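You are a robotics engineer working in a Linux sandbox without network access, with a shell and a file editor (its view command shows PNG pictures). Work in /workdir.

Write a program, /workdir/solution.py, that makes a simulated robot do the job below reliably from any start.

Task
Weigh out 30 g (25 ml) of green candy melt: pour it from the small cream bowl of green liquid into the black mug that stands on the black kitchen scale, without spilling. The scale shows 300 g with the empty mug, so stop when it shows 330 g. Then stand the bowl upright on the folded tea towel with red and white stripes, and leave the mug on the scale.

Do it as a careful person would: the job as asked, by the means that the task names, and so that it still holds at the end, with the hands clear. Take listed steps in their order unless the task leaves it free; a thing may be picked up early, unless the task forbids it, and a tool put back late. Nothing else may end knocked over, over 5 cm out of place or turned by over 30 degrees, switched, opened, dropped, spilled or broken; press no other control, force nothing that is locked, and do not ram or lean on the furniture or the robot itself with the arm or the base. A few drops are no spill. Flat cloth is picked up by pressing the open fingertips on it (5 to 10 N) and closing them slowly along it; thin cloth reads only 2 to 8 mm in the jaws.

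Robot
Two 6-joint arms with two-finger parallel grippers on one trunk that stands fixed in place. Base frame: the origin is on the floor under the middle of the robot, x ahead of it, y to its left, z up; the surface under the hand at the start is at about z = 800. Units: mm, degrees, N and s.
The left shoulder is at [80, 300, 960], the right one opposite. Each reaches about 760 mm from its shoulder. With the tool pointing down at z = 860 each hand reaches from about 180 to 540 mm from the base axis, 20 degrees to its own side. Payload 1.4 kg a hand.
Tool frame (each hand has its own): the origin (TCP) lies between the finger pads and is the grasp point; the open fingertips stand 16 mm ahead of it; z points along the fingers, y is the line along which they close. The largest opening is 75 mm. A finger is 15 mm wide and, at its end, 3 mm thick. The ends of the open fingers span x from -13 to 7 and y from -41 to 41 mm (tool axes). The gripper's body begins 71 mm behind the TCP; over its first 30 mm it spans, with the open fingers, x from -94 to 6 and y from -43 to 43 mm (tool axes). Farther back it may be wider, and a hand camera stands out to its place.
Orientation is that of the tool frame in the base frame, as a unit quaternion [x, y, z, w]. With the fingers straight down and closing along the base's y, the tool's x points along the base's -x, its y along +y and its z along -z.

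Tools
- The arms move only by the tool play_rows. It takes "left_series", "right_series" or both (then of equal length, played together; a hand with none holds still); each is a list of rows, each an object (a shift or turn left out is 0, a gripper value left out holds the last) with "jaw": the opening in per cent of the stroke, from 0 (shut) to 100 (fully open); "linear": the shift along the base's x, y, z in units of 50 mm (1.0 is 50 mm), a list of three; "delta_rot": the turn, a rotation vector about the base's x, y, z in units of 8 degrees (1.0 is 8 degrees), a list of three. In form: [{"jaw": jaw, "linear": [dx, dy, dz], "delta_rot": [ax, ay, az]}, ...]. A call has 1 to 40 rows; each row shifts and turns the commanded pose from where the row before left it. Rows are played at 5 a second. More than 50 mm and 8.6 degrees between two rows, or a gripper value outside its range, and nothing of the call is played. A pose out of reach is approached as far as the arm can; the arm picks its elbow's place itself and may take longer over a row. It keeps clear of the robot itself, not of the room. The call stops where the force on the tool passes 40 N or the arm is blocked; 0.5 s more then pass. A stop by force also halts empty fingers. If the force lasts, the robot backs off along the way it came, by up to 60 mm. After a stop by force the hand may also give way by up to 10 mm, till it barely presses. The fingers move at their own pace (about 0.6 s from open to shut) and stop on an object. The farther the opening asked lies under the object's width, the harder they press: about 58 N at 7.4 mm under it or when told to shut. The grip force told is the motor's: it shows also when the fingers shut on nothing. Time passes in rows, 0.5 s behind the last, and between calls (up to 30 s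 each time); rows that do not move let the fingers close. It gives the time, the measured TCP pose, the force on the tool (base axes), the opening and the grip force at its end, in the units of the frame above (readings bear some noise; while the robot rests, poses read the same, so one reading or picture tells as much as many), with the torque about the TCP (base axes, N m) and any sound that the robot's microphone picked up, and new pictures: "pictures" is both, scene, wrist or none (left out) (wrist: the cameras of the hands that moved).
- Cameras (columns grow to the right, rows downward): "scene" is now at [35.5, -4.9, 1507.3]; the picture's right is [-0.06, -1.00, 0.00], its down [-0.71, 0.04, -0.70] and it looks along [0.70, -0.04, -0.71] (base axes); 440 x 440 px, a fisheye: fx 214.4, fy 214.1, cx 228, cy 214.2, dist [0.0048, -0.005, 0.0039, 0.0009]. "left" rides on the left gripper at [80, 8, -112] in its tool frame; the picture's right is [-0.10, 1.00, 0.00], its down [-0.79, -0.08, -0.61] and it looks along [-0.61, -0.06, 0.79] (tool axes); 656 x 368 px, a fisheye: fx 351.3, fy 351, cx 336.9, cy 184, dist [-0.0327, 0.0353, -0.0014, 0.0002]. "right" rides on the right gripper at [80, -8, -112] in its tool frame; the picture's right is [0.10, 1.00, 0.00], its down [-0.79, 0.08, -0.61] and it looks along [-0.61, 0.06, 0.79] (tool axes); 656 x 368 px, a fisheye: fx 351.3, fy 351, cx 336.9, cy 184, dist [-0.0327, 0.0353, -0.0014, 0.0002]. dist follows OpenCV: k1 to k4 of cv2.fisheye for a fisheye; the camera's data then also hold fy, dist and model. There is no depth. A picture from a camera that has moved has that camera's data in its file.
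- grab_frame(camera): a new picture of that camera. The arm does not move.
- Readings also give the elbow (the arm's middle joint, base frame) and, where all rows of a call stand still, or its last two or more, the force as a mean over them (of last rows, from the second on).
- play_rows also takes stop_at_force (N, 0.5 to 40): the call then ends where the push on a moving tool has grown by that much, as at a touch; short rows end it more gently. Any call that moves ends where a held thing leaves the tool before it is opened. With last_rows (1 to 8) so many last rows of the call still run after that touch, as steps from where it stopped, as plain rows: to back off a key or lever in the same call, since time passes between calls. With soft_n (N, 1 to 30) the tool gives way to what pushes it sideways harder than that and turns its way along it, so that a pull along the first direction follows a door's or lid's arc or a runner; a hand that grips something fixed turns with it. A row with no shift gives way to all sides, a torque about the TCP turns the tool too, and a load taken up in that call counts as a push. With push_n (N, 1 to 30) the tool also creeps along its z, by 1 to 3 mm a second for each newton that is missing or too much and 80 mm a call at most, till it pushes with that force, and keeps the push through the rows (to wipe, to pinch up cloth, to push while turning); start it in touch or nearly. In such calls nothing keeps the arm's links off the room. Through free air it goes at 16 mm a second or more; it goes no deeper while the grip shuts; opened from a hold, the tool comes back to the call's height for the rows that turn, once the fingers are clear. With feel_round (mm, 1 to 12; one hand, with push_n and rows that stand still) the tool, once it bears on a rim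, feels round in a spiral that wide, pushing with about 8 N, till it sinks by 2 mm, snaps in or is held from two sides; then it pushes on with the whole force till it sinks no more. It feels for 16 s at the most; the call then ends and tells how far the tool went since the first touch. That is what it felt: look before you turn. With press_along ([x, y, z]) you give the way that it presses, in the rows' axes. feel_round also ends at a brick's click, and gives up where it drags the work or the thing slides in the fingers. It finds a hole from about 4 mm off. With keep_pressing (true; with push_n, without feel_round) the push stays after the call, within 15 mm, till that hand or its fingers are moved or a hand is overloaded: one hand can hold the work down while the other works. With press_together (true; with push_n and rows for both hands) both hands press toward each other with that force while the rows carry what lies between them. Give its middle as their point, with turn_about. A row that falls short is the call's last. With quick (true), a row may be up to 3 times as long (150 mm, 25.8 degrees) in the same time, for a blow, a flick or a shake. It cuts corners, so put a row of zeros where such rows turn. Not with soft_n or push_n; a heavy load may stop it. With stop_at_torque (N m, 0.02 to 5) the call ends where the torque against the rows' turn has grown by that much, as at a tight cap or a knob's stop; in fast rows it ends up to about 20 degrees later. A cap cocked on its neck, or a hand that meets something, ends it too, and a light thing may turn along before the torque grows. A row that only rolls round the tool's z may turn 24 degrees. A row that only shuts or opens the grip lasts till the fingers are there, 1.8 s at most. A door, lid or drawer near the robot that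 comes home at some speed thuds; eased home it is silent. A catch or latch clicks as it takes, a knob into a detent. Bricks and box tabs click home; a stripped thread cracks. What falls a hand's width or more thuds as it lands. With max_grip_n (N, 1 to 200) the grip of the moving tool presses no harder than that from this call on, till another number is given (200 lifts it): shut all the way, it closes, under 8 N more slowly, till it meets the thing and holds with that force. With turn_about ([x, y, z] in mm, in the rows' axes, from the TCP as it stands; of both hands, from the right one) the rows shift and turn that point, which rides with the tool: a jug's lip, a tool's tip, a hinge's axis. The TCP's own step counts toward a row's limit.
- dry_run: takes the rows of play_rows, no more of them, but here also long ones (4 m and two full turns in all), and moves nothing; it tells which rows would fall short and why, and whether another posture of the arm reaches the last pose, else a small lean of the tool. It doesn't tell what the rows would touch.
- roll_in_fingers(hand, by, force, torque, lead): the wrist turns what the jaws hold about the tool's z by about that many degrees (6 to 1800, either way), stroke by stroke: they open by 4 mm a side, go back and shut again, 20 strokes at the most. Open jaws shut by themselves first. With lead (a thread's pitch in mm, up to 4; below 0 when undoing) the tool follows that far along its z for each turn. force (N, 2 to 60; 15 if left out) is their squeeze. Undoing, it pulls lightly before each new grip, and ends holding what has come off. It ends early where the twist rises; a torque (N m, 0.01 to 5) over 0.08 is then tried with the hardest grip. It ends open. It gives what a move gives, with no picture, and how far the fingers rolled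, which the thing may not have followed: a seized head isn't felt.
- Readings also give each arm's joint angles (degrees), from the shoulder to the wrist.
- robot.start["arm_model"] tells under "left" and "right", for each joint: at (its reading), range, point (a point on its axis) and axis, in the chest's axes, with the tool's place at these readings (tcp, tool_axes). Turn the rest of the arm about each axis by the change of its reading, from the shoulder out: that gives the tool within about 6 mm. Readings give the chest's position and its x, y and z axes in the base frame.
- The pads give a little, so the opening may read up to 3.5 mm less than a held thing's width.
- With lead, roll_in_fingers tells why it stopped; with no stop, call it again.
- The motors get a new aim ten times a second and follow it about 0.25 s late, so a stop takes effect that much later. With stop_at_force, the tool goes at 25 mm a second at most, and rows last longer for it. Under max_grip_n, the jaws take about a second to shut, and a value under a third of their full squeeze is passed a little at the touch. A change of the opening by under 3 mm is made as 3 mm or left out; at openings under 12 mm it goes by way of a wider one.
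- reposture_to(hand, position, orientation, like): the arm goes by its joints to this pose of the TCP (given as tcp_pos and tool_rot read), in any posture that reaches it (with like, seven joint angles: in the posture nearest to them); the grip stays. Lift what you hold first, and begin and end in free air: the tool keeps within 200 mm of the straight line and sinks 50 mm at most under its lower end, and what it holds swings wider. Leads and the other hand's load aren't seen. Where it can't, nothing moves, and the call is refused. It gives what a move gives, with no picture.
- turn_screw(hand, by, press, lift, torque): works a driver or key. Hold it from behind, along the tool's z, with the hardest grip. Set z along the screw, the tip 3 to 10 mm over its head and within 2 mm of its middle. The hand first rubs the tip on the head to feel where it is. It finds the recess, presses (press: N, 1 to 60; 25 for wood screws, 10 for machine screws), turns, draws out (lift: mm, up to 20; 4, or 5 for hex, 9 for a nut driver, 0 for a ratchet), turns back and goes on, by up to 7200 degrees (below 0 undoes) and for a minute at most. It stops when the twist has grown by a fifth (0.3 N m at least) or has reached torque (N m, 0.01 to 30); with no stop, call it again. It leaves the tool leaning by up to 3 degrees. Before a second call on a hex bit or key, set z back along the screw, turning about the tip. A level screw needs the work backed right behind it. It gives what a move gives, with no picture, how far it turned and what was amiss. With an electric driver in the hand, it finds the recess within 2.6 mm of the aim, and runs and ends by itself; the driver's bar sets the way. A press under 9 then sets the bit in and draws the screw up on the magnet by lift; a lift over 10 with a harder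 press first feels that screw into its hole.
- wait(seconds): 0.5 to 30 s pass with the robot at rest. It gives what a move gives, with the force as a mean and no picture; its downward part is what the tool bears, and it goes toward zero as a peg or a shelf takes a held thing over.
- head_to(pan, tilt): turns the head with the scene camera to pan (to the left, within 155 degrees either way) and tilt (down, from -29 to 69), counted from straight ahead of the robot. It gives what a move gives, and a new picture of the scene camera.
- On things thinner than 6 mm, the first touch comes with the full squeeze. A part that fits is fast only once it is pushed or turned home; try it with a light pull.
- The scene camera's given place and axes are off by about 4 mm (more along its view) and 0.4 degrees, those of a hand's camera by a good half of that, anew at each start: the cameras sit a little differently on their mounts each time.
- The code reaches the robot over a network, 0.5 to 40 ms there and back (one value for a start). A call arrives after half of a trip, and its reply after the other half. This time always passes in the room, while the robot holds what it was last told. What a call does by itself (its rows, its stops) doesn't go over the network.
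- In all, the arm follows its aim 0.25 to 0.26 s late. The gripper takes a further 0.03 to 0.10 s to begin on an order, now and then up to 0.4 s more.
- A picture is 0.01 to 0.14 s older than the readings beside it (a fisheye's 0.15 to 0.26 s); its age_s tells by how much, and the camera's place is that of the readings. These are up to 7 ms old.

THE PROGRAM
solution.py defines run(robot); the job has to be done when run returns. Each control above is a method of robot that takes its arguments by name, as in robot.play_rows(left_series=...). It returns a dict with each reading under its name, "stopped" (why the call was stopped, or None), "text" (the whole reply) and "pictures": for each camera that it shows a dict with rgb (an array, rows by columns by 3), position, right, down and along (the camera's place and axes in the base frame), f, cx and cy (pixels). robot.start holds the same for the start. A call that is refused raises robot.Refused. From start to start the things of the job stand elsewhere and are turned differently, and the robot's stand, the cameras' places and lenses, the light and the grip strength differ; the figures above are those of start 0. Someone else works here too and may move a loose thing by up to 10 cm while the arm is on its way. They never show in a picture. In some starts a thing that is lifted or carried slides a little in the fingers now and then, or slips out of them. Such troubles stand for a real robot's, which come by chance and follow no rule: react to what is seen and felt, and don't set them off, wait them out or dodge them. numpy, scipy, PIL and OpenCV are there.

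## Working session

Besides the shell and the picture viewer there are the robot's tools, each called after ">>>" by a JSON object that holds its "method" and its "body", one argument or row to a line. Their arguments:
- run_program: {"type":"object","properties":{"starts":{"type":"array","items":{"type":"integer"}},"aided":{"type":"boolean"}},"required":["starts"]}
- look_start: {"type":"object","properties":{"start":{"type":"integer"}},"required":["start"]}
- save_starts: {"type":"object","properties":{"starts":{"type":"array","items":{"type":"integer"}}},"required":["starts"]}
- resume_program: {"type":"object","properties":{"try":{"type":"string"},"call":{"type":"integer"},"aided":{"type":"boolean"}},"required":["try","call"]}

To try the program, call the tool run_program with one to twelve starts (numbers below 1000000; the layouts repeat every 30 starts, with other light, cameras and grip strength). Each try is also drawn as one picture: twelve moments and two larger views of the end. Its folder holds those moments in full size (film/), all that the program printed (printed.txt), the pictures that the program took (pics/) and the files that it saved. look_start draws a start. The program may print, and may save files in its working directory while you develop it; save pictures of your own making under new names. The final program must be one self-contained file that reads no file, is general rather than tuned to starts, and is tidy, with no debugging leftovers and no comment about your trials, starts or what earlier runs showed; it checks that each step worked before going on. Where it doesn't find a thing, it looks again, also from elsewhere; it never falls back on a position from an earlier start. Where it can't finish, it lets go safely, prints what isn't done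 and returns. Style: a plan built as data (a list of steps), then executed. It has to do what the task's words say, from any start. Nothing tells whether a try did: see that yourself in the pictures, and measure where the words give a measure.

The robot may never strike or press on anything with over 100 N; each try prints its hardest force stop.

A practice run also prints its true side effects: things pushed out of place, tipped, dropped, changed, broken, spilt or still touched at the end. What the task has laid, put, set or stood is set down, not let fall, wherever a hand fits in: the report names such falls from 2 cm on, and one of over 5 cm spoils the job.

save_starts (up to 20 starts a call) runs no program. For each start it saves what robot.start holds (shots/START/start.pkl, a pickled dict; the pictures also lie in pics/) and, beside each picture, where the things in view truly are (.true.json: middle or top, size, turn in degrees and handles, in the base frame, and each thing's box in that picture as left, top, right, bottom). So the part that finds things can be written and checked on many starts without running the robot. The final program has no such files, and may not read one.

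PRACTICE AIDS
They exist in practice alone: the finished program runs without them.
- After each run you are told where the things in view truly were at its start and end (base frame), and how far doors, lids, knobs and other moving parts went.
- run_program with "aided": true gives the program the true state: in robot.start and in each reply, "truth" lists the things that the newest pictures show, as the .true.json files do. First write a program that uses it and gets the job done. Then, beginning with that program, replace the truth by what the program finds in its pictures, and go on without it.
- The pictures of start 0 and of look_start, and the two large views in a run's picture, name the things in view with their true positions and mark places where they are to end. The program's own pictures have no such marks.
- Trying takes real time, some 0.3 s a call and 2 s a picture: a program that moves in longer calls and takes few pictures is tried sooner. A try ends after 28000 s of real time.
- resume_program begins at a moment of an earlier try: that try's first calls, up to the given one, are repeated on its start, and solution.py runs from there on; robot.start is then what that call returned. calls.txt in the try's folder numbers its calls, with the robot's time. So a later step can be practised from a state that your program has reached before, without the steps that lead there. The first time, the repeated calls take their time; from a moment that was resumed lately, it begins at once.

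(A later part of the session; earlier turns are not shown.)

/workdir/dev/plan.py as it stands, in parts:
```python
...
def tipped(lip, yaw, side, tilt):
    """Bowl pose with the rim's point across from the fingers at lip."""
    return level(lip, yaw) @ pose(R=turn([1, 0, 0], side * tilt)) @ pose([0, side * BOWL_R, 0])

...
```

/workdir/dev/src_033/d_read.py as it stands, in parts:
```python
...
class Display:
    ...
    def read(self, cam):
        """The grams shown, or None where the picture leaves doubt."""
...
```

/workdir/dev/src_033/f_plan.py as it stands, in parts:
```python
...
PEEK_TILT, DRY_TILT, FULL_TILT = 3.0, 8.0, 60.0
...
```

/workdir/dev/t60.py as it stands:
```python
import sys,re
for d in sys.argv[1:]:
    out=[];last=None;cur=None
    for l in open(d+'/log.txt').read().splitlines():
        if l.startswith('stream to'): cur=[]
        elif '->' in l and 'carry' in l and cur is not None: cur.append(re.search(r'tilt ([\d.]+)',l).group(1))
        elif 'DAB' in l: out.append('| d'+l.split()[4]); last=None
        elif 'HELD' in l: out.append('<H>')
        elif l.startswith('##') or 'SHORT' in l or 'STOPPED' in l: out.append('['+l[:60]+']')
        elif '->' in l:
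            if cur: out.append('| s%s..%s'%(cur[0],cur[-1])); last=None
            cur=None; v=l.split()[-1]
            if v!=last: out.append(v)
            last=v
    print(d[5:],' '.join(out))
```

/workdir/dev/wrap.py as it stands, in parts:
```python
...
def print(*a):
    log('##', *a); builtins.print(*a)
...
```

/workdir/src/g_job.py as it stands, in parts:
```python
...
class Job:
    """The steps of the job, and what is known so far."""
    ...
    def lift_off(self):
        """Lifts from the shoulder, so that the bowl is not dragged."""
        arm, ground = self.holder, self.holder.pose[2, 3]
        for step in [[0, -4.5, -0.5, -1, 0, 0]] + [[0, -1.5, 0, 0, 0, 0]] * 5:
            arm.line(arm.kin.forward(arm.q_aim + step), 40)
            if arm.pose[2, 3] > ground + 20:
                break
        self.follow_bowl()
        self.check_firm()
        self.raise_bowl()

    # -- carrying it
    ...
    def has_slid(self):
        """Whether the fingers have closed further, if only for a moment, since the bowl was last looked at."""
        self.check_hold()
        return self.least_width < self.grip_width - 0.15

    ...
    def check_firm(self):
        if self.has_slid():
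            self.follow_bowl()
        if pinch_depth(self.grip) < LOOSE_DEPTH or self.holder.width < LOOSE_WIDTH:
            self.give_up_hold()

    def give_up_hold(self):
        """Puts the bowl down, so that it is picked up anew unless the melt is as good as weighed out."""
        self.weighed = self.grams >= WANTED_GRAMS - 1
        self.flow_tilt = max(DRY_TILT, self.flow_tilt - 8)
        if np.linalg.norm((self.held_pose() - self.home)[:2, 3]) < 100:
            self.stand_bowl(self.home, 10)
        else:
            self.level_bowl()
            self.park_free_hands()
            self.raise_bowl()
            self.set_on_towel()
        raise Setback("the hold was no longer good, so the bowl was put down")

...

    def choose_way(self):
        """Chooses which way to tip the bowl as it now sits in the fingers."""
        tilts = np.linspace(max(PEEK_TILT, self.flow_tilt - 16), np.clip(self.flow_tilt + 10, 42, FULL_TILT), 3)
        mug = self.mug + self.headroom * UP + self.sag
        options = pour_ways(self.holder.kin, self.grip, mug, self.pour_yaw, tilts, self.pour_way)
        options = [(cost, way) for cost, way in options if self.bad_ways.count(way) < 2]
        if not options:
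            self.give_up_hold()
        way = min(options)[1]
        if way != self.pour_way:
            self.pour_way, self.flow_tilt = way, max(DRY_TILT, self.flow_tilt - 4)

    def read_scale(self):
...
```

>>> {"method": "run_program", "body": {
  "starts": [4082,4085,4088,4091,4094,4097,4100,4103,4106,4109]
}}

```text
start 4082: the program ran to its end; ended at 239 s after 198 calls; force stops 0; side effects: none; picture: runs/036_start4082/film.png
truly, at the start (base frame, mm): small bowl middle [650.0, -77.0, 820.0], turned 27.0 degrees; mug middle [353.0, -268.0, 865.0], turned -90.0 degrees; folded tea towel middle [300.0, 51.0, 808.0], turned 122.0 degrees; right eye of the bomb middle [374.0, 293.0, 866.0], turned -136.0 degrees; left eye of the bomb middle [372.0, 311.0, 866.0], turned -99.0 degrees; chocolate bomb with eyes middle [376.0, 303.0, 833.0], turned -110.0 degrees; paper case of the bomb with eyes middle [375.0, 300.0, 814.0], turned -90.0 degrees; short flameless candle middle [648.0, -288.0, 875.0], turned -50.0 degrees; food brush middle [265.0, 300.0, 803.0], turned -90.0 degrees; kitchen scale middle [335.0, -250.0, 809.0], turned -90.0 degrees; round piping nozzle middle [472.0, -494.0, 814.0], turned -4.0 degrees; remote off button middle [516.0, 470.0, 815.0], slid to -0.0 (shut 0.0, open 2.0); grass piping nozzle middle [551.0, -494.0, 814.0], turned -177.0 degrees; candle remote middle [530.0, 470.0, 807.0], turned -90.0 degrees; remote on button middle [551.0, 470.0, 815.0], slid to -0.0 (shut 0.0, open 2.0); candy eye middle [631.0, -498.0, 806.0], turned 40.0 degrees
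truly, at the end (base frame, mm): small bowl middle [298.0, 54.0, 836.0], turned 67.0 degrees; mug middle [353.0, -268.0, 865.0], turned -90.0 degrees; folded tea towel middle [300.0, 51.0, 808.0], turned 122.0 degrees; chocolate bomb with eyes middle [376.0, 303.0, 833.0], turned -110.0 degrees; kitchen scale tare button middle [249.0, -305.0, 819.0], slid to -0.0 (shut 0.0, open 2.0); paper case of the bomb with eyes middle [375.0, 300.0, 814.0], turned -90.0 degrees; food brush middle [265.0, 300.0, 803.0], turned -90.0 degrees; kitchen scale middle [335.0, -250.0, 809.0], turned -90.0 degrees; round piping nozzle middle [472.0, -494.0, 814.0], turned -4.0 degrees; candle remote middle [530.0, 470.0, 807.0], turned -90.0 degrees; round-tip piping bag middle [469.0, -588.0, 820.0]; grass piping nozzle middle [551.0, -494.0, 814.0], turned -177.0 degrees; sponge middle [495.0, 620.0, 816.0]; grass-tip piping bag middle [552.0, -588.0, 821.0]; soiled paper case middle [610.0, 525.0, 814.0], turned -50.0 degrees; short flameless candle middle [648.0, -288.0, 875.0], turned -50.0 degrees
truly, parts that move: remote off button slides from 0 (shut) to 2 (open) mm: -0 at the start, -0 to -0 on the way, -0 at the end; remote on button slides from 0 (shut) to 2 (open) mm: -0 at the start, -0 to -0 on the way, -0 at the end; kitchen scale tare button slides from 0 (shut) to 2 (open) mm: -0 at the start, -0 to -0 on the way, -0 at the end; dial turns from 0 (shut) to 355 (open) degrees: 0 at the start, 0 to 0 on the way, 0 at the end; string lights switch slides from -12 (shut) to 0 (open) mm: -0 at the start, -0 to -0 on the way, -0 at the end
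Done: the scale shows 330 g and the bowl stands on the towel.

start 4085: the program ran to its end; ended at 333 s after 263 calls; force stops 0; side effects: none; picture: runs/036_start4085/film.png
truly, at the start (base frame, mm): small bowl middle [646.0, -113.0, 820.0], turned -124.0 degrees; mug middle [453.0, -218.0, 865.0], turned -90.0 degrees; folded tea towel middle [380.0, 43.0, 808.0], turned -104.0 degrees; right eye of the bomb middle [474.0, 343.0, 866.0], turned -136.0 degrees; kitchen scale tare button middle [349.0, -255.0, 819.0], slid to -0.0 (shut 0.0, open 2.0); food brush middle [365.0, 350.0, 803.0], turned -90.0 degrees; chocolate bomb with eyes middle [476.0, 353.0, 833.0], turned -110.0 degrees; paper case of the bomb with eyes middle [475.0, 350.0, 814.0], turned -90.0 degrees; kitchen scale middle [435.0, -200.0, 809.0], turned -90.0 degrees; round piping nozzle middle [572.0, -444.0, 814.0], turned -4.0 degrees; round-tip piping bag middle [569.0, -538.0, 820.0]; grass piping nozzle middle [651.0, -444.0, 814.0], turned -177.0 degrees; remote off button middle [616.0, 520.0, 815.0], slid to -0.0 (shut 0.0, open 2.0); candle remote middle [630.0, 520.0, 807.0], turned -90.0 degrees; skeleton hand ornament middle [698.0, 168.0, 821.0], turned -90.0 degrees; remote on button middle [651.0, 520.0, 815.0], slid to -0.0 (shut 0.0, open 2.0)
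truly, at the end (base frame, mm): small bowl middle [388.0, 43.0, 836.0], turned -134.0 degrees; mug middle [453.0, -218.0, 865.0], turned -90.0 degrees; folded tea towel middle [380.0, 43.0, 808.0], turned -104.0 degrees; food brush middle [365.0, 350.0, 803.0], turned -90.0 degrees; kitchen scale tare button middle [349.0, -255.0, 819.0], slid to -0.0 (shut 0.0, open 2.0); chocolate bomb with eyes middle [476.0, 353.0, 833.0], turned -110.0 degrees; paper case of the bomb with eyes middle [475.0, 350.0, 814.0], turned -90.0 degrees; kitchen scale middle [435.0, -200.0, 809.0], turned -90.0 degrees; round piping nozzle middle [572.0, -444.0, 814.0], turned -4.0 degrees; round-tip piping bag middle [569.0, -538.0, 820.0]; grass piping nozzle middle [651.0, -444.0, 814.0], turned -177.0 degrees; candle remote middle [630.0, 520.0, 807.0], turned -90.0 degrees; grass-tip piping bag middle [652.0, -538.0, 821.0]; sponge middle [595.0, 670.0, 816.0]
truly, parts that move: kitchen scale tare button slides from 0 (shut) to 2 (open) mm: -0 at the start, -0 to -0 on the way, -0 at the end; remote off button slides from 0 (shut) to 2 (open) mm: -0 at the start, -0 to -0 on the way, -0 at the end; remote on button slides from 0 (shut) to 2 (open) mm: -0 at the start, -0 to -0 on the way, -0 at the end; right table drawer slides from 0 (shut) to 360 (open) mm: 0 at the start, 0 to 0 on the way, 0 at the end
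Done: the scale shows 331 g and the bowl stands on the towel.

start 4088: the program ran to its end; ended at 254 s after 216 calls; force stops 0; side effects: none; picture: runs/036_start4088/film.png
truly, at the start (base frame, mm): small bowl middle [619.0, -37.0, 820.0], turned -75.0 degrees; mug middle [453.0, -218.0, 865.0], turned -90.0 degrees; folded tea towel middle [413.0, 118.0, 808.0], turned -40.0 degrees; right eye of the bomb middle [474.0, 343.0, 866.0], turned -136.0 degrees; kitchen scale tare button middle [349.0, -255.0, 819.0], slid to -0.0 (shut 0.0, open 2.0); food brush middle [365.0, 350.0, 803.0], turned -90.0 degrees; chocolate bomb with eyes middle [476.0, 353.0, 833.0], turned -110.0 degrees; paper case of the bomb with eyes middle [475.0, 350.0, 814.0], turned -90.0 degrees; kitchen scale middle [435.0, -200.0, 809.0], turned -90.0 degrees; round piping nozzle middle [572.0, -444.0, 814.0], turned -4.0 degrees; round-tip piping bag middle [569.0, -538.0, 820.0]; grass piping nozzle middle [651.0, -444.0, 814.0], turned -177.0 degrees; remote off button middle [616.0, 520.0, 815.0], slid to -0.0 (shut 0.0, open 2.0); candle remote middle [630.0, 520.0, 807.0], turned -90.0 degrees; skeleton hand ornament middle [698.0, 168.0, 821.0], turned -90.0 degrees; remote on button middle [651.0, 520.0, 815.0], slid to -0.0 (shut 0.0, open 2.0)
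truly, at the end (base frame, mm): small bowl middle [410.0, 114.0, 836.0], turned -53.0 degrees; mug middle [453.0, -218.0, 865.0], turned -90.0 degrees; folded tea towel middle [413.0, 118.0, 808.0], turned -40.0 degrees; food brush middle [365.0, 350.0, 803.0], turned -90.0 degrees; kitchen scale tare button middle [349.0, -255.0, 819.0], slid to -0.0 (shut 0.0, open 2.0); chocolate bomb with eyes middle [476.0, 353.0, 833.0], turned -110.0 degrees; paper case of the bomb with eyes middle [475.0, 350.0, 814.0], turned -90.0 degrees; kitchen scale middle [435.0, -200.0, 809.0], turned -90.0 degrees; round piping nozzle middle [572.0, -444.0, 814.0], turned -4.0 degrees; round-tip piping bag middle [569.0, -538.0, 820.0]; candle remote middle [630.0, 520.0, 807.0], turned -90.0 degrees; grass piping nozzle middle [651.0, -444.0, 814.0], turned -177.0 degrees; grass-tip piping bag middle [652.0, -538.0, 821.0]; sponge middle [595.0, 670.0, 816.0]
truly, parts that move: kitchen scale tare button slides from 0 (shut) to 2 (open) mm: -0 at the start, -0 to -0 on the way, -0 at the end; remote off button slides from 0 (shut) to 2 (open) mm: -0 at the start, -0 to -0 on the way, -0 at the end; remote on button slides from 0 (shut) to 2 (open) mm: -0 at the start, -0 to -0 on the way, -0 at the end
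Done: the scale shows 330 g and the bowl stands on the towel.

start 4091: the program ran to its end; ended at 202 s after 183 calls; force stops 0; side effects: none; picture: runs/036_start4091/film.png
truly, at the start (base frame, mm): small bowl middle [690.0, 28.0, 820.0], turned 26.0 degrees; mug middle [403.0, -168.0, 865.0], turned -90.0 degrees; folded tea towel middle [321.0, 66.0, 808.0], turned -144.0 degrees; right eye of the bomb middle [424.0, 393.0, 866.0], turned -136.0 degrees; left eye of the bomb middle [422.0, 411.0, 866.0], turned -99.0 degrees; chocolate bomb with eyes middle [426.0, 403.0, 833.0], turned -110.0 degrees; paper case of the bomb with eyes middle [425.0, 400.0, 814.0], turned -90.0 degrees; food brush middle [315.0, 400.0, 803.0], turned -90.0 degrees; kitchen scale tare button middle [299.0, -205.0, 819.0], slid to -0.0 (shut 0.0, open 2.0); kitchen scale middle [385.0, -150.0, 809.0], turned -90.0 degrees; round piping nozzle middle [522.0, -394.0, 814.0], turned -4.0 degrees; round-tip piping bag middle [519.0, -488.0, 820.0]; grass piping nozzle middle [601.0, -394.0, 814.0], turned -177.0 degrees; skeleton hand ornament middle [648.0, 218.0, 821.0], turned -90.0 degrees; grass-tip piping bag middle [602.0, -488.0, 821.0]; short flameless candle middle [698.0, -188.0, 875.0], turned -50.0 degrees
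truly, at the end (base frame, mm): small bowl middle [317.0, 65.0, 836.0], turned -34.0 degrees; mug middle [403.0, -168.0, 865.0], turned -90.0 degrees; folded tea towel middle [321.0, 66.0, 808.0], turned -144.0 degrees; food brush middle [315.0, 400.0, 803.0], turned -90.0 degrees; chocolate bomb with eyes middle [426.0, 403.0, 833.0], turned -110.0 degrees; paper case of the bomb with eyes middle [425.0, 400.0, 814.0], turned -90.0 degrees; kitchen scale tare button middle [299.0, -205.0, 819.0], slid to -0.0 (shut 0.0, open 2.0); round piping nozzle middle [522.0, -394.0, 814.0], turned -4.0 degrees; round-tip piping bag middle [519.0, -488.0, 820.0]; kitchen scale middle [385.0, -150.0, 809.0], turned -90.0 degrees; grass piping nozzle middle [601.0, -394.0, 814.0], turned -177.0 degrees; grass-tip piping bag middle [602.0, -488.0, 821.0]; candle remote middle [580.0, 570.0, 807.0], turned -90.0 degrees; skeleton hand ornament middle [648.0, 218.0, 821.0], turned -90.0 degrees; eye dish middle [705.0, -410.0, 807.0], turned -90.0 degrees
truly, parts that move: kitchen scale tare button slides from 0 (shut) to 2 (open) mm: -0 at the start, -0 to -0 on the way, -0 at the end; remote off button slides from 0 (shut) to 2 (open) mm: -0 at the start, -0 to -0 on the way, -0 at the end
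Done: the scale shows 330 g and the bowl stands on the towel.

start 4094: the program ran to its end; ended at 195 s after 175 calls; force stops 0; side effects: none; picture: runs/036_start4094/film.png
truly, at the start (base frame, mm): small bowl middle [685.0, 58.0, 820.0], turned 122.0 degrees; mug middle [403.0, -168.0, 865.0], turned -90.0 degrees; folded tea towel middle [357.0, 195.0, 808.0], turned 57.0 degrees; right eye of the bomb middle [424.0, 393.0, 866.0], turned -136.0 degrees; left eye of the bomb middle [422.0, 411.0, 866.0], turned -99.0 degrees; chocolate bomb with eyes middle [426.0, 403.0, 833.0], turned -110.0 degrees; paper case of the bomb with eyes middle [425.0, 400.0, 814.0], turned -90.0 degrees; food brush middle [315.0, 400.0, 803.0], turned -90.0 degrees; kitchen scale tare button middle [299.0, -205.0, 819.0], slid to -0.0 (shut 0.0, open 2.0); kitchen scale middle [385.0, -150.0, 809.0], turned -90.0 degrees; round piping nozzle middle [522.0, -394.0, 814.0], turned -4.0 degrees; round-tip piping bag middle [519.0, -488.0, 820.0]; grass piping nozzle middle [601.0, -394.0, 814.0], turned -177.0 degrees; skeleton hand ornament middle [648.0, 218.0, 821.0], turned -90.0 degrees; grass-tip piping bag middle [602.0, -488.0, 821.0]; short flameless candle middle [698.0, -188.0, 875.0], turned -50.0 degrees
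truly, at the end (base frame, mm): small bowl middle [364.0, 188.0, 836.0], turned 95.0 degrees; mug middle [403.0, -168.0, 865.0], turned -90.0 degrees; folded tea towel middle [357.0, 195.0, 808.0], turned 58.0 degrees; food brush middle [315.0, 400.0, 803.0], turned -90.0 degrees; chocolate bomb with eyes middle [426.0, 403.0, 833.0], turned -110.0 degrees; paper case of the bomb with eyes middle [425.0, 400.0, 814.0], turned -90.0 degrees; kitchen scale tare button middle [299.0, -205.0, 819.0], slid to -0.0 (shut 0.0, open 2.0); round piping nozzle middle [522.0, -394.0, 814.0], turned -4.0 degrees; round-tip piping bag middle [519.0, -488.0, 820.0]; kitchen scale middle [385.0, -150.0, 809.0], turned -90.0 degrees; grass piping nozzle middle [601.0, -394.0, 814.0], turned -177.0 degrees; grass-tip piping bag middle [602.0, -488.0, 821.0]; candle remote middle [580.0, 570.0, 807.0], turned -90.0 degrees; skeleton hand ornament middle [648.0, 218.0, 821.0], turned -90.0 degrees; eye dish middle [705.0, -410.0, 807.0], turned -90.0 degrees
truly, parts that move: kitchen scale tare button slides from 0 (shut) to 2 (open) mm: -0 at the start, -0 to -0 on the way, -0 at the end; remote off button slides from 0 (shut) to 2 (open) mm: -0 at the start, -0 to -0 on the way, -0 at the end
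Done: the scale shows 330 g and the bowl stands on the towel.

start 4097: the program ran to its end; ended at 255 s after 210 calls; force stops 0; side effects: none; picture: runs/036_start4097/film.png
truly, at the start (base frame, mm): small bowl middle [614.0, -52.0, 820.0], turned -39.0 degrees; mug middle [353.0, -268.0, 865.0], turned -90.0 degrees; folded tea towel middle [316.0, 77.0, 808.0], turned -173.0 degrees; right eye of the bomb middle [374.0, 293.0, 866.0], turned -136.0 degrees; left eye of the bomb middle [372.0, 311.0, 866.0], turned -99.0 degrees; chocolate bomb with eyes middle [376.0, 303.0, 833.0], turned -110.0 degrees; paper case of the bomb with eyes middle [375.0, 300.0, 814.0], turned -90.0 degrees; short flameless candle middle [648.0, -288.0, 875.0], turned -50.0 degrees; food brush middle [265.0, 300.0, 803.0], turned -90.0 degrees; kitchen scale middle [335.0, -250.0, 809.0], turned -90.0 degrees; round piping nozzle middle [472.0, -494.0, 814.0], turned -4.0 degrees; grass piping nozzle middle [551.0, -494.0, 814.0], turned -177.0 degrees; remote off button middle [516.0, 470.0, 815.0], slid to -0.0 (shut 0.0, open 2.0); candle remote middle [530.0, 470.0, 807.0], turned -90.0 degrees; candy eye middle [631.0, -498.0, 806.0], turned 40.0 degrees; candy eye middle [651.0, -490.0, 806.0], turned -170.0 degrees
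truly, at the end (base frame, mm): small bowl middle [308.0, 87.0, 836.0], turned -2.0 degrees; mug middle [353.0, -268.0, 865.0], turned -90.0 degrees; folded tea towel middle [316.0, 77.0, 808.0], turned -173.0 degrees; chocolate bomb with eyes middle [376.0, 303.0, 833.0], turned -110.0 degrees; kitchen scale tare button middle [249.0, -305.0, 819.0], slid to -0.0 (shut 0.0, open 2.0); paper case of the bomb with eyes middle [375.0, 300.0, 814.0], turned -90.0 degrees; food brush middle [265.0, 300.0, 803.0], turned -90.0 degrees; kitchen scale middle [335.0, -250.0, 809.0], turned -90.0 degrees; round piping nozzle middle [472.0, -494.0, 814.0], turned -4.0 degrees; candle remote middle [530.0, 470.0, 807.0], turned -90.0 degrees; round-tip piping bag middle [469.0, -588.0, 820.0]; grass piping nozzle middle [551.0, -494.0, 814.0], turned -177.0 degrees; sponge middle [495.0, 620.0, 816.0]; grass-tip piping bag middle [552.0, -588.0, 821.0]; soiled paper case middle [610.0, 525.0, 814.0], turned -50.0 degrees; short flameless candle middle [648.0, -288.0, 875.0], turned -50.0 degrees
truly, parts that move: remote off button slides from 0 (shut) to 2 (open) mm: -0 at the start, -0 to -0 on the way, -0 at the end; kitchen scale tare button slides from 0 (shut) to 2 (open) mm: -0 at the start, -0 to -0 on the way, -0 at the end; remote on button slides from 0 (shut) to 2 (open) mm: -0 at the start, -0 to -0 on the way, -0 at the end; dial turns from 0 (shut) to 355 (open) degrees: 0 at the start, 0 to 0 on the way, 0 at the end; string lights switch slides from -12 (shut) to 0 (open) mm: -0 at the start, -0 to -0 on the way, -0 at the end
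Done: the scale shows 330 g and the bowl stands on the towel.

start 4100: the program ran to its end; ended at 236 s after 194 calls; force stops 0; side effects: none; picture: runs/036_start4100/film.png
truly, at the start (base frame, mm): small bowl middle [741.0, -69.0, 820.0], turned -89.0 degrees; mug middle [503.0, -168.0, 865.0], turned -90.0 degrees; folded tea towel middle [466.0, 80.0, 808.0], turned -45.0 degrees; kitchen scale tare button middle [399.0, -205.0, 819.0], slid to -0.0 (shut 0.0, open 2.0); food brush middle [415.0, 400.0, 803.0], turned -90.0 degrees; kitchen scale middle [485.0, -150.0, 809.0], turned -90.0 degrees; round-tip piping bag middle [619.0, -488.0, 820.0]; grass piping nozzle middle [701.0, -394.0, 814.0], turned -177.0 degrees; grass-tip piping bag middle [702.0, -488.0, 821.0]; skeleton hand ornament middle [748.0, 218.0, 821.0], turned -90.0 degrees; remote off button middle [666.0, 570.0, 815.0], slid to -0.0 (shut 0.0, open 2.0); candle remote middle [680.0, 570.0, 807.0], turned -90.0 degrees; remote on button middle [701.0, 570.0, 815.0], slid to -0.0 (shut 0.0, open 2.0); short flameless candle middle [798.0, -188.0, 875.0], turned -50.0 degrees; eye dish middle [805.0, -410.0, 807.0], turned -90.0 degrees
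truly, at the end (base frame, mm): small bowl middle [472.0, 89.0, 836.0], turned -80.0 degrees; mug middle [503.0, -168.0, 865.0], turned -90.0 degrees; folded tea towel middle [466.0, 80.0, 808.0], turned -45.0 degrees; food brush middle [415.0, 400.0, 803.0], turned -90.0 degrees; chocolate bomb with eyes middle [526.0, 403.0, 833.0], turned -110.0 degrees; kitchen scale tare button middle [399.0, -205.0, 819.0], slid to -0.0 (shut 0.0, open 2.0); paper case of the bomb with eyes middle [525.0, 400.0, 814.0], turned -90.0 degrees; kitchen scale middle [485.0, -150.0, 809.0], turned -90.0 degrees; round piping nozzle middle [622.0, -394.0, 814.0], turned -4.0 degrees; round-tip piping bag middle [619.0, -488.0, 820.0]; right table drawer middle [571.0, -270.0, 683.0], slid to 0.0 (shut 0.0, open 360.0); grass piping nozzle middle [701.0, -394.0, 814.0], turned -177.0 degrees; grass-tip piping bag middle [702.0, -488.0, 821.0]
truly, parts that move: kitchen scale tare button slides from 0 (shut) to 2 (open) mm: -0 at the start, -0 to -0 on the way, -0 at the end; remote off button slides from 0 (shut) to 2 (open) mm: -0 at the start, -0 to -0 on the way, -0 at the end; remote on button slides from 0 (shut) to 2 (open) mm: -0 at the start, -0 to -0 on the way, -0 at the end; right table drawer slides from 0 (shut) to 360 (open) mm: 0 at the start, 0 to 0 on the way, 0 at the end
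Done: the scale shows 330 g and the bowl stands on the towel.

start 4103: the program ran to its end; ended at 279 s after 243 calls; force stops 0; side effects: none; picture: runs/036_start4103/film.png
truly, at the start (base frame, mm): small bowl middle [736.0, 156.0, 820.0], turned 61.0 degrees; mug middle [453.0, -68.0, 865.0], turned -90.0 degrees; folded tea towel middle [399.0, 200.0, 808.0], turned 5.0 degrees; round piping nozzle middle [572.0, -294.0, 814.0], turned -4.0 degrees; round-tip piping bag middle [569.0, -388.0, 820.0]; right eye of the bomb middle [474.0, 493.0, 866.0], turned -136.0 degrees; food brush middle [365.0, 500.0, 803.0], turned -90.0 degrees; kitchen scale tare button middle [349.0, -105.0, 819.0], slid to -0.0 (shut 0.0, open 2.0); chocolate bomb with eyes middle [476.0, 503.0, 833.0], turned -110.0 degrees; left eye of the bomb middle [472.0, 511.0, 866.0], turned -99.0 degrees; paper case of the bomb with eyes middle [475.0, 500.0, 814.0], turned -90.0 degrees; grass piping nozzle middle [651.0, -294.0, 814.0], turned -177.0 degrees; kitchen scale middle [435.0, -50.0, 809.0], turned -90.0 degrees; grass-tip piping bag middle [652.0, -388.0, 821.0]; skeleton hand ornament middle [698.0, 318.0, 821.0], turned -90.0 degrees; eye dish middle [755.0, -310.0, 807.0], turned -90.0 degrees
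truly, at the end (base frame, mm): small bowl middle [391.0, 198.0, 836.0], turned 30.0 degrees; mug middle [453.0, -68.0, 865.0], turned -90.0 degrees; folded tea towel middle [399.0, 200.0, 808.0], turned 5.0 degrees; food brush middle [365.0, 500.0, 803.0], turned -90.0 degrees; right eye of the bomb middle [474.0, 493.0, 866.0], turned -136.0 degrees; left eye of the bomb middle [472.0, 511.0, 866.0], turned -99.0 degrees; chocolate bomb with eyes middle [476.0, 503.0, 833.0], turned -110.0 degrees; paper case of the bomb with eyes middle [475.0, 500.0, 814.0], turned -90.0 degrees; round-tip piping bag middle [569.0, -388.0, 820.0]; round piping nozzle middle [572.0, -294.0, 814.0], turned -4.0 degrees; kitchen scale tare button middle [349.0, -105.0, 819.0], slid to -0.0 (shut 0.0, open 2.0); grass-tip piping bag middle [652.0, -388.0, 821.0]; grass piping nozzle middle [651.0, -294.0, 814.0], turned -177.0 degrees; kitchen scale middle [435.0, -50.0, 809.0], turned -90.0 degrees; teaspoon middle [630.0, -570.0, 807.0], turned 0.0 degrees; skeleton hand ornament middle [698.0, 318.0, 821.0], turned -90.0 degrees
truly, parts that move: kitchen scale tare button slides from 0 (shut) to 2 (open) mm: -0 at the start, -0 to -0 on the way, -0 at the end
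Done: the scale shows 330 g and the bowl stands on the towel.

start 4106: the program ran to its end; ended at 235 s after 194 calls; force stops 0; side effects: none; picture: runs/036_start4106/film.png
truly, at the start (base frame, mm): small bowl middle [595.0, 45.0, 820.0], turned -158.0 degrees; mug middle [403.0, -168.0, 865.0], turned -90.0 degrees; folded tea towel middle [320.0, 150.0, 808.0], turned -81.0 degrees; right eye of the bomb middle [424.0, 393.0, 866.0], turned -136.0 degrees; left eye of the bomb middle [422.0, 411.0, 866.0], turned -99.0 degrees; chocolate bomb with eyes middle [426.0, 403.0, 833.0], turned -110.0 degrees; paper case of the bomb with eyes middle [425.0, 400.0, 814.0], turned -90.0 degrees; food brush middle [315.0, 400.0, 803.0], turned -90.0 degrees; kitchen scale tare button middle [299.0, -205.0, 819.0], slid to -0.0 (shut 0.0, open 2.0); kitchen scale middle [385.0, -150.0, 809.0], turned -90.0 degrees; round piping nozzle middle [522.0, -394.0, 814.0], turned -4.0 degrees; round-tip piping bag middle [519.0, -488.0, 820.0]; grass piping nozzle middle [601.0, -394.0, 814.0], turned -177.0 degrees; skeleton hand ornament middle [648.0, 218.0, 821.0], turned -90.0 degrees; grass-tip piping bag middle [602.0, -488.0, 821.0]; short flameless candle middle [698.0, -188.0, 875.0], turned -50.0 degrees
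truly, at the end (base frame, mm): small bowl middle [320.0, 147.0, 836.0], turned -145.0 degrees; mug middle [403.0, -168.0, 865.0], turned -90.0 degrees; folded tea towel middle [320.0, 150.0, 808.0], turned -81.0 degrees; left eye of the bomb middle [422.0, 411.0, 866.0], turned -99.0 degrees; right eye of the bomb middle [424.0, 393.0, 866.0], turned -136.0 degrees; food brush middle [315.0, 400.0, 803.0], turned -90.0 degrees; chocolate bomb with eyes middle [426.0, 403.0, 833.0], turned -110.0 degrees; paper case of the bomb with eyes middle [425.0, 400.0, 814.0], turned -90.0 degrees; kitchen scale tare button middle [299.0, -205.0, 819.0], slid to -0.0 (shut 0.0, open 2.0); round piping nozzle middle [522.0, -394.0, 814.0], turned -4.0 degrees; round-tip piping bag middle [519.0, -488.0, 820.0]; kitchen scale middle [385.0, -150.0, 809.0], turned -90.0 degrees; grass piping nozzle middle [601.0, -394.0, 814.0], turned -177.0 degrees; grass-tip piping bag middle [602.0, -488.0, 821.0]; remote off button middle [566.0, 570.0, 815.0], slid to -0.0 (shut 0.0, open 2.0); candle remote middle [580.0, 570.0, 807.0], turned -90.0 degrees
truly, parts that move: kitchen scale tare button slides from 0 (shut) to 2 (open) mm: -0 at the start, -0 to -0 on the way, -0 at the end; remote off button slides from 0 (shut) to 2 (open) mm: -0 at the start, -0 to -0 on the way, -0 at the end; remote on button slides from 0 (shut) to 2 (open) mm: -0 at the start, -0 to -0 on the way, -0 at the end
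Done: the scale shows 330 g and the bowl stands on the towel.

start 4109: the program ran to its end; ended at 243 s after 211 calls; force stops 0; side effects: none; picture: runs/036_start4109/film.png
truly, at the start (base frame, mm): small bowl middle [667.0, 72.0, 820.0], turned 94.0 degrees; mug middle [403.0, -168.0, 865.0], turned -90.0 degrees; folded tea towel middle [347.0, 60.0, 808.0], turned 172.0 degrees; right eye of the bomb middle [424.0, 393.0, 866.0], turned -136.0 degrees; left eye of the bomb middle [422.0, 411.0, 866.0], turned -99.0 degrees; chocolate bomb with eyes middle [426.0, 403.0, 833.0], turned -110.0 degrees; paper case of the bomb with eyes middle [425.0, 400.0, 814.0], turned -90.0 degrees; food brush middle [315.0, 400.0, 803.0], turned -90.0 degrees; kitchen scale tare button middle [299.0, -205.0, 819.0], slid to -0.0 (shut 0.0, open 2.0); kitchen scale middle [385.0, -150.0, 809.0], turned -90.0 degrees; round piping nozzle middle [522.0, -394.0, 814.0], turned -4.0 degrees; round-tip piping bag middle [519.0, -488.0, 820.0]; grass piping nozzle middle [601.0, -394.0, 814.0], turned -177.0 degrees; skeleton hand ornament middle [648.0, 218.0, 821.0], turned -90.0 degrees; grass-tip piping bag middle [602.0, -488.0, 821.0]; short flameless candle middle [698.0, -188.0, 875.0], turned -50.0 degrees
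truly, at the end (base frame, mm): small bowl middle [334.0, 61.0, 836.0], turned 75.0 degrees; mug middle [403.0, -168.0, 865.0], turned -90.0 degrees; folded tea towel middle [347.0, 60.0, 808.0], turned 172.0 degrees; food brush middle [315.0, 400.0, 803.0], turned -90.0 degrees; chocolate bomb with eyes middle [426.0, 403.0, 833.0], turned -110.0 degrees; paper case of the bomb with eyes middle [425.0, 400.0, 814.0], turned -90.0 degrees; kitchen scale tare button middle [299.0, -205.0, 819.0], slid to -0.0 (shut 0.0, open 2.0); round piping nozzle middle [522.0, -394.0, 814.0], turned -4.0 degrees; round-tip piping bag middle [519.0, -488.0, 820.0]; kitchen scale middle [385.0, -150.0, 809.0], turned -90.0 degrees; grass piping nozzle middle [601.0, -394.0, 814.0], turned -177.0 degrees; grass-tip piping bag middle [602.0, -488.0, 821.0]; candle remote middle [580.0, 570.0, 807.0], turned -90.0 degrees; skeleton hand ornament middle [648.0, 218.0, 821.0], turned -90.0 degrees; eye dish middle [705.0, -410.0, 807.0], turned -90.0 degrees
truly, parts that move: kitchen scale tare button slides from 0 (shut) to 2 (open) mm: -0 at the start, -0 to -0 on the way, -0 at the end; remote off button slides from 0 (shut) to 2 (open) mm: -0 at the start, -0 to -0 on the way, -0 at the end
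Done: the scale shows 330 g and the bowl stands on the towel.
```

```bash
cd /workdir; python3 dev/t60.py runs/036_*
```

```text
036_start4082 <H> <H> <H> 300 | s8.0..31.8 317 | s30.3..35.0 326 | d35.4 326 | d36.3 327 | d36.7 328 | d37.1 329 | d37.5 330 <H> [## Done: the scale shows 330 g and the bowl stands on the to]
036_start4085 <H> <H> <H> 300 | s8.0..22.9 310 <H> | s21.4..29.1 326 | d29.5 326 | d30.4 326 | d31.3 327 <H> | d27.7 327 | d28.6 327 | d29.5 327 | d30.4 327 <H> | d31.3 327 | d32.2 327 | d33.1 328 | d33.5 328 | d34.4 328 | d35.3 329 <H> | d35.7 331 <H> [## Done: the scale shows 331 g and the bowl stands on the to]
036_start4088 <H> <H> <H> 300 | s8.0..14.0 300 <H> | s12.5..27.4 324 | s25.9..28.7 326 | d29.1 326 | d30.0 327 | d30.4 328 | d30.8 329 | d31.2 330 <H> [## Done: the scale shows 330 g and the bowl stands on the to]
036_start4091 <H> <H> <H> 300 | s8.0..30.2 324 | s28.7..32.9 328 | d33.3 328 | d34.2 329 | d34.6 330 <H> [## Done: the scale shows 330 g and the bowl stands on the to]
036_start4094 <H> <H> <H> 300 | s8.0..28.0 320 | s26.5..29.3 324 <H> | s27.8..31.3 329 | d31.7 330 <H> [## Done: the scale shows 330 g and the bowl stands on the to]
036_start4097 <H> <H> <H> 300 | s8.0..28.6 323 <H> | s27.1..31.3 326 | d31.7 326 | d32.6 327 | d33.0 328 | d33.4 328 | d34.3 329 | d34.7 330 <H> [## Done: the scale shows 330 g and the bowl stands on the to]
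036_start4100 <H> <H> <H> <H> 300 | s8.0..35.4 325 | s33.9..36.7 327 | d37.1 327 | d38.0 328 | d38.4 328 | d39.3 330 <H> [## Done: the scale shows 330 g and the bowl stands on the to]
036_start4103 <H> <H> <H> 300 | s8.0..29.9 322 | s28.4..32.4 326 <H> | d32.8 326 | d33.7 327 | d34.1 327 | d35.0 328 | d35.4 328 | d36.3 329 | d36.7 330 <H> <H> [## Done: the scale shows 330 g and the bowl stands on the to]
036_start4106 <H> <H> <H> 300 | s8.0..28.6 324 | s27.1..32.0 327 | d32.4 327 | d33.3 328 | d33.7 329 | d34.1 330 <H> [## Done: the scale shows 330 g and the bowl stands on the to]
036_start4109 <H> <H> <H> 300 | s8.0..30.1 324 | s28.6..32.1 326 | d32.5 326 | d33.4 327 | d33.8 327 | d34.7 328 | d35.1 329 | d35.5 330 <H> [## Done: the scale shows 330 g and the bowl stands on the to]
```

```bash
cd /workdir; cat dev/fake.py; echo -----; cat dev/fake2.py; grep -n "HELD" runs/036_start4085/log.txt | cut -c1-140
```

```text
_F = dict(k=0, regrip=False)
_survey = Job.survey
def survey(self):
    _survey(self); _F['k'] += 1
    rng = np.random.default_rng(int(abs(self.link.robot.start['left_tcp_pos'][0] * 10 + self.link.robot.start['right_tcp_pos'][1] * 70)) + _F['k'])
    d = rng.uniform(35, 100) * along(rng.uniform(0, 360))
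    if _F['k'] == 1:
        self.bowl = self.bowl + d * [-1 if d[0] > 0 else 1, 1, 1]; print('FAKE bowl', d)
    elif _F['k'] == 2:
        d = d * 0.75; self.mug = self.mug + d; self.scale = shifted(self.scale, d); print('FAKE mug', d)
    elif _F['k'] == 3:
        self.towel = shifted(self.towel, d); print('FAKE towel', d)
Job.survey = survey
_cf = Job.check_firm
def check_firm(self):
    if self.grams > 315 and not _F['regrip']:
        _F['regrip'] = True; print('FAKE regrip'); self.give_up_hold()
    _cf(self)
Job.check_firm = check_firm
-----

_F = dict(regrip=False, far=False)
_cf = Job.check_firm
def check_firm(self):
    if self.grams > 315 and not _F['regrip']:
        _F['regrip'] = True; print('FAKE regrip'); self.give_up_hold()
    _cf(self)
Job.check_firm = check_firm
_sd = set_down_places
def set_down_places(kin, grip, spot, posts):
    if _S['job'].weighed and not _F['far'] and _S['link'].robot.start['left_tcp_pos'][0] * 10 % 2 < 1:
        _F['far'] = True; print('FAKE far'); return []
    r = _sd(kin, grip, spot, posts); log('places', len(r), r and r[0][1][:3, 3] - spot); return r
12:18 t37 HELD fit 0.67 w 7.4 depth 23.9 lean 53.0 slope 21.3 tilt 2.2 d [-3.3 -2.4  2.3] []
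13:22 t42 HELD fit 0.57 w 6.4 depth 19.1 lean 51.0 slope 19.6 tilt 7.3 d [ 6.5 -6.5 -2.8] []
18:28 t54 HELD fit 0.54 w 6.4 depth 16.2 lean 55.7 slope 19.1 tilt 7.7 d [ 3.2 -0.3 -3.1] []
45:73 t92 HELD fit 0.48 w 6.2 depth 18.0 lean 53.1 slope 20.3 tilt 9.0 d [-3.4  6.8  1.5] []
92:155 t160 HELD fit 0.62 w 5.5 depth 19.0 lean 50.4 slope 21.9 tilt 17.3 d [-0.5  1.8  0.2] []
113:185 t207 HELD fit 0.58 w 5.3 depth 19.0 lean 49.8 slope 22.3 tilt 14.1 d [ 0.1 -0.4 -0.2] []
144:229 t276 HELD fit 0.59 w 4.8 depth 19.9 lean 45.0 slope 19.4 tilt 19.7 d [-2.   3.2  1.6] []
154:245 t301 HELD fit 0.54 w 4.6 depth 18.8 lean 43.5 slope 19.3 tilt 10.8 d [ 1.3 -1.6 -1. ] []
```

```bash
cd /workdir; python3 - <<'E'
def sub(f,a,b):
    s=open(f).read(); assert s.count(a)==1,(f,a); open(f,'w').write(s.replace(a,b))
g='src/g_job.py'
sub(g,'''        self.flow_tilt = max(DRY_TILT, self.flow_tilt - 8)
''','''        self.doubt_tilt(8)
''')
sub(g,'''            self.pour_way, self.flow_tilt = way, max(DRY_TILT, self.flow_tilt - 4)
''','''            self.pour_way = way
            self.doubt_tilt(4)
''')
sub(g,'''    def choose_way(self):
''','''    def doubt_tilt(self, degrees):
        """Expects the melt to run sooner than before, after a change in how the bowl is held or tipped."""
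        self.flow_tilt = max(DRY_TILT, self.flow_tilt - degrees)

    def choose_way(self):
''')
sub(g,'''            self.check_firm()
            self.choose_way()
            goal =''','''            if self.has_slid():
                self.doubt_tilt(2)
            self.check_firm()
            self.choose_way()
            goal =''')
E
cat > dev/fake3.py <<'E'

_F = dict(regrip=False)
_cf = Job.check_firm
def check_firm(self):
    if self.grams > 325 and not _F['regrip']:
        _F['regrip'] = True; print('FAKE regrip'); self.give_up_hold()
    _cf(self)
Job.check_firm = check_firm
E
dev/build.sh dev/wrap.py dev/fake3.py
```

```text
1560 solution.py
```

>>> {"method": "run_program", "body": {
  "starts": [4085,4060,4103,4044]
}}

```text
start 4085: the program ran to its end; ended at 743 s after 567 calls; force stops 0; side effects: none; picture: runs/037_start4085/film.png
truly, at the start (base frame, mm): small bowl middle [646.0, -113.0, 820.0], turned -124.0 degrees; mug middle [453.0, -218.0, 865.0], turned -90.0 degrees; folded tea towel middle [380.0, 43.0, 808.0], turned -104.0 degrees; right eye of the bomb middle [474.0, 343.0, 866.0], turned -136.0 degrees; kitchen scale tare button middle [349.0, -255.0, 819.0], slid to -0.0 (shut 0.0, open 2.0); food brush middle [365.0, 350.0, 803.0], turned -90.0 degrees; chocolate bomb with eyes middle [476.0, 353.0, 833.0], turned -110.0 degrees; paper case of the bomb with eyes middle [475.0, 350.0, 814.0], turned -90.0 degrees; kitchen scale middle [435.0, -200.0, 809.0], turned -90.0 degrees; round piping nozzle middle [572.0, -444.0, 814.0], turned -4.0 degrees; round-tip piping bag middle [569.0, -538.0, 820.0]; grass piping nozzle middle [651.0, -444.0, 814.0], turned -177.0 degrees; remote off button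 middle [616.0, 520.0, 815.0], slid to -0.0 (shut 0.0, open 2.0); candle remote middle [630.0, 520.0, 807.0], turned -90.0 degrees; skeleton hand ornament middle [698.0, 168.0, 821.0], turned -90.0 degrees; remote on button middle [651.0, 520.0, 815.0], slid to -0.0 (shut 0.0, open 2.0)
truly, at the end (base frame, mm): small bowl middle [384.0, 42.0, 836.0], turned -153.0 degrees; mug middle [453.0, -218.0, 865.0], turned -90.0 degrees; folded tea towel middle [380.0, 43.0, 808.0], turned -104.0 degrees; left eye of the bomb middle [472.0, 361.0, 866.0], turned -99.0 degrees; food brush middle [365.0, 350.0, 803.0], turned -90.0 degrees; right eye of the bomb middle [474.0, 343.0, 866.0], turned -136.0 degrees; kitchen scale tare button middle [349.0, -255.0, 819.0], slid to -0.0 (shut 0.0, open 2.0); chocolate bomb with eyes middle [476.0, 353.0, 833.0], turned -110.0 degrees; paper case of the bomb with eyes middle [475.0, 350.0, 814.0], turned -90.0 degrees; kitchen scale middle [435.0, -200.0, 809.0], turned -90.0 degrees; round piping nozzle middle [572.0, -444.0, 814.0], turned -4.0 degrees; round-tip piping bag middle [569.0, -538.0, 820.0]; remote off button middle [616.0, 520.0, 815.0], slid to -0.0 (shut 0.0, open 2.0); grass piping nozzle middle [651.0, -444.0, 814.0], turned -177.0 degrees; candle remote middle [630.0, 520.0, 807.0], turned -90.0 degrees; grass-tip piping bag middle [652.0, -538.0, 821.0]
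truly, parts that move: kitchen scale tare button slides from 0 (shut) to 2 (open) mm: -0 at the start, -0 to -0 on the way, -0 at the end; remote off button slides from 0 (shut) to 2 (open) mm: -0 at the start, -0 to -0 on the way, -0 at the end; remote on button slides from 0 (shut) to 2 (open) mm: -0 at the start, -0 to -0 on the way, -0 at the end
Could not pour until the scale shows 330 g: the hold was no longer good, so the bowl was put down.
FAKE regrip
Could not pour until the scale shows 330 g: the hold was no longer good, so the bowl was put down.
Done: the scale shows 331 g and the bowl stands on the towel.

start 4060: the program ran to its end; ended at 534 s after 370 calls; force stops 0; side effects: none; picture: runs/037_start4060/film.png
truly, at the start (base frame, mm): small bowl middle [674.0, -85.0, 820.0], turned -93.0 degrees; mug middle [353.0, -268.0, 865.0], turned -90.0 degrees; folded tea towel middle [280.0, 33.0, 808.0], turned 66.0 degrees; right eye of the bomb middle [374.0, 293.0, 866.0], turned -136.0 degrees; left eye of the bomb middle [372.0, 311.0, 866.0], turned -99.0 degrees; chocolate bomb with eyes middle [376.0, 303.0, 833.0], turned -110.0 degrees; paper case of the bomb with eyes middle [375.0, 300.0, 814.0], turned -90.0 degrees; short flameless candle middle [648.0, -288.0, 875.0], turned -50.0 degrees; food brush middle [265.0, 300.0, 803.0], turned -90.0 degrees; kitchen scale middle [335.0, -250.0, 809.0], turned -90.0 degrees; round piping nozzle middle [472.0, -494.0, 814.0], turned -4.0 degrees; remote off button middle [516.0, 470.0, 815.0], slid to -0.0 (shut 0.0, open 2.0); grass piping nozzle middle [551.0, -494.0, 814.0], turned -177.0 degrees; candle remote middle [530.0, 470.0, 807.0], turned -90.0 degrees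; remote on button middle [551.0, 470.0, 815.0], slid to -0.0 (shut 0.0, open 2.0); candy eye middle [631.0, -498.0, 806.0], turned 40.0 degrees
truly, at the end (base frame, mm): small bowl middle [286.0, 36.0, 836.0], turned -35.0 degrees; mug middle [353.0, -268.0, 865.0], turned -90.0 degrees; folded tea towel middle [280.0, 33.0, 808.0], turned 66.0 degrees; chocolate bomb with eyes middle [376.0, 303.0, 833.0], turned -110.0 degrees; kitchen scale tare button middle [249.0, -305.0, 819.0], slid to -0.0 (shut 0.0, open 2.0); paper case of the bomb with eyes middle [375.0, 300.0, 814.0], turned -90.0 degrees; food brush middle [265.0, 300.0, 803.0], turned -90.0 degrees; kitchen scale middle [335.0, -250.0, 809.0], turned -90.0 degrees; round piping nozzle middle [472.0, -494.0, 814.0], turned -4.0 degrees; candle remote middle [530.0, 470.0, 807.0], turned -90.0 degrees; round-tip piping bag middle [469.0, -588.0, 820.0]; grass piping nozzle middle [551.0, -494.0, 814.0], turned -177.0 degrees; sponge middle [495.0, 620.0, 816.0]; grass-tip piping bag middle [552.0, -588.0, 821.0]; soiled paper case middle [610.0, 525.0, 814.0], turned -50.0 degrees; short flameless candle middle [648.0, -288.0, 875.0], turned -50.0 degrees
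truly, parts that move: remote off button slides from 0 (shut) to 2 (open) mm: -0 at the start, -0 to -0 on the way, -0 at the end; remote on button slides from 0 (shut) to 2 (open) mm: -0 at the start, -0 to -0 on the way, -0 at the end; kitchen scale tare button slides from 0 (shut) to 2 (open) mm: -0 at the start, -0 to -0 on the way, -0 at the end; dial turns from 0 (shut) to 355 (open) degrees: 0 at the start, 0 to 0 on the way, 0 at the end
FAKE regrip
Could not pour until the scale shows 330 g: the hold was no longer good, so the bowl was put down.
Done: the scale shows 330 g and the bowl stands on the towel.

start 4103: the program ran to its end; ended at 598 s after 438 calls; force stops 0; side effects: none; picture: runs/037_start4103/film.png
truly, at the start (base frame, mm): small bowl middle [736.0, 156.0, 820.0], turned 61.0 degrees; mug middle [453.0, -68.0, 865.0], turned -90.0 degrees; folded tea towel middle [399.0, 200.0, 808.0], turned 5.0 degrees; round piping nozzle middle [572.0, -294.0, 814.0], turned -4.0 degrees; round-tip piping bag middle [569.0, -388.0, 820.0]; right eye of the bomb middle [474.0, 493.0, 866.0], turned -136.0 degrees; food brush middle [365.0, 500.0, 803.0], turned -90.0 degrees; kitchen scale tare button middle [349.0, -105.0, 819.0], slid to -0.0 (shut 0.0, open 2.0); chocolate bomb with eyes middle [476.0, 503.0, 833.0], turned -110.0 degrees; left eye of the bomb middle [472.0, 511.0, 866.0], turned -99.0 degrees; paper case of the bomb with eyes middle [475.0, 500.0, 814.0], turned -90.0 degrees; grass piping nozzle middle [651.0, -294.0, 814.0], turned -177.0 degrees; kitchen scale middle [435.0, -50.0, 809.0], turned -90.0 degrees; grass-tip piping bag middle [652.0, -388.0, 821.0]; skeleton hand ornament middle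 [698.0, 318.0, 821.0], turned -90.0 degrees; eye dish middle [755.0, -310.0, 807.0], turned -90.0 degrees
truly, at the end (base frame, mm): small bowl middle [386.0, 199.0, 836.0], turned 69.0 degrees; mug middle [453.0, -68.0, 865.0], turned -90.0 degrees; folded tea towel middle [399.0, 200.0, 808.0], turned 5.0 degrees; food brush middle [365.0, 500.0, 803.0], turned -90.0 degrees; chocolate bomb with eyes middle [476.0, 503.0, 833.0], turned -110.0 degrees; paper case of the bomb with eyes middle [475.0, 500.0, 814.0], turned -90.0 degrees; round-tip piping bag middle [569.0, -388.0, 820.0]; round piping nozzle middle [572.0, -294.0, 814.0], turned -4.0 degrees; kitchen scale tare button middle [349.0, -105.0, 819.0], slid to -0.0 (shut 0.0, open 2.0); grass-tip piping bag middle [652.0, -388.0, 821.0]; grass piping nozzle middle [651.0, -294.0, 814.0], turned -177.0 degrees; kitchen scale middle [435.0, -50.0, 809.0], turned -90.0 degrees; teaspoon middle [630.0, -570.0, 807.0], turned 0.0 degrees; skeleton hand ornament middle [698.0, 318.0, 821.0], turned -90.0 degrees
truly, parts that move: kitchen scale tare button slides from 0 (shut) to 2 (open) mm: -0 at the start, -0 to -0 on the way, -0 at the end; left table drawer slides from 0 (shut) to 360 (open) mm: 0 at the start, 0 to 0 on the way, 0 at the end; right table drawer slides from 0 (shut) to 360 (open) mm: 0 at the start, 0 to 0 on the way, 0 at the end
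FAKE regrip
Could not pour until the scale shows 330 g: the hold was no longer good, so the bowl was put down.
Could not pour until the scale shows 330 g: the hold was no longer good, so the bowl was put down.
Done: the scale shows 329 g and the bowl stands on the towel.

start 4044: the program ran to its end; ended at 559 s after 389 calls; force stops 0; side effects: none; picture: runs/037_start4044/film.png
truly, at the start (base frame, mm): small bowl middle [707.0, 62.0, 820.0], turned 14.0 degrees; mug middle [403.0, -118.0, 865.0], turned -90.0 degrees; folded tea towel middle [334.0, 147.0, 808.0], turned -97.0 degrees; right eye of the bomb middle [424.0, 443.0, 866.0], turned -136.0 degrees; round piping nozzle middle [522.0, -344.0, 814.0], turned -4.0 degrees; chocolate bomb with eyes middle [426.0, 453.0, 833.0], turned -110.0 degrees; left eye of the bomb middle [422.0, 461.0, 866.0], turned -99.0 degrees; paper case of the bomb with eyes middle [425.0, 450.0, 814.0], turned -90.0 degrees; kitchen scale tare button middle [299.0, -155.0, 819.0], slid to -0.0 (shut 0.0, open 2.0); food brush middle [315.0, 450.0, 803.0], turned -90.0 degrees; round-tip piping bag middle [519.0, -438.0, 820.0]; kitchen scale middle [385.0, -100.0, 809.0], turned -90.0 degrees; grass piping nozzle middle [601.0, -344.0, 814.0], turned -177.0 degrees; grass-tip piping bag middle [602.0, -438.0, 821.0]; skeleton hand ornament middle [648.0, 268.0, 821.0], turned -90.0 degrees; eye dish middle [705.0, -360.0, 807.0], turned -90.0 degrees
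truly, at the end (base frame, mm): small bowl middle [320.0, 147.0, 836.0], turned -48.0 degrees; mug middle [403.0, -118.0, 865.0], turned -90.0 degrees; folded tea towel middle [334.0, 147.0, 808.0], turned -97.0 degrees; right eye of the bomb middle [424.0, 443.0, 866.0], turned -136.0 degrees; left eye of the bomb middle [422.0, 461.0, 866.0], turned -99.0 degrees; food brush middle [315.0, 450.0, 803.0], turned -90.0 degrees; chocolate bomb with eyes middle [426.0, 453.0, 833.0], turned -110.0 degrees; paper case of the bomb with eyes middle [425.0, 450.0, 814.0], turned -90.0 degrees; round-tip piping bag middle [519.0, -438.0, 820.0]; round piping nozzle middle [522.0, -344.0, 814.0], turned -4.0 degrees; kitchen scale tare button middle [299.0, -155.0, 819.0], slid to -0.0 (shut 0.0, open 2.0); grass-tip piping bag middle [602.0, -438.0, 821.0]; grass piping nozzle middle [601.0, -344.0, 814.0], turned -177.0 degrees; kitchen scale middle [385.0, -100.0, 809.0], turned -90.0 degrees; remote off button middle [566.0, 620.0, 815.0], slid to -0.0 (shut 0.0, open 2.0); candle remote middle [580.0, 620.0, 807.0], turned -90.0 degrees
truly, parts that move: kitchen scale tare button slides from 0 (shut) to 2 (open) mm: -0 at the start, -0 to -0 on the way, -0 at the end; remote off button slides from 0 (shut) to 2 (open) mm: -0 at the start, -0 to -0 on the way, -0 at the end; remote on button slides from 0 (shut) to 2 (open) mm: -0 at the start, -0 to -0 on the way, -0 at the end
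FAKE regrip
Could not pour until the scale shows 330 g: the hold was no longer good, so the bowl was put down.
Done: the scale shows 331 g and the bowl stands on the towel.
```

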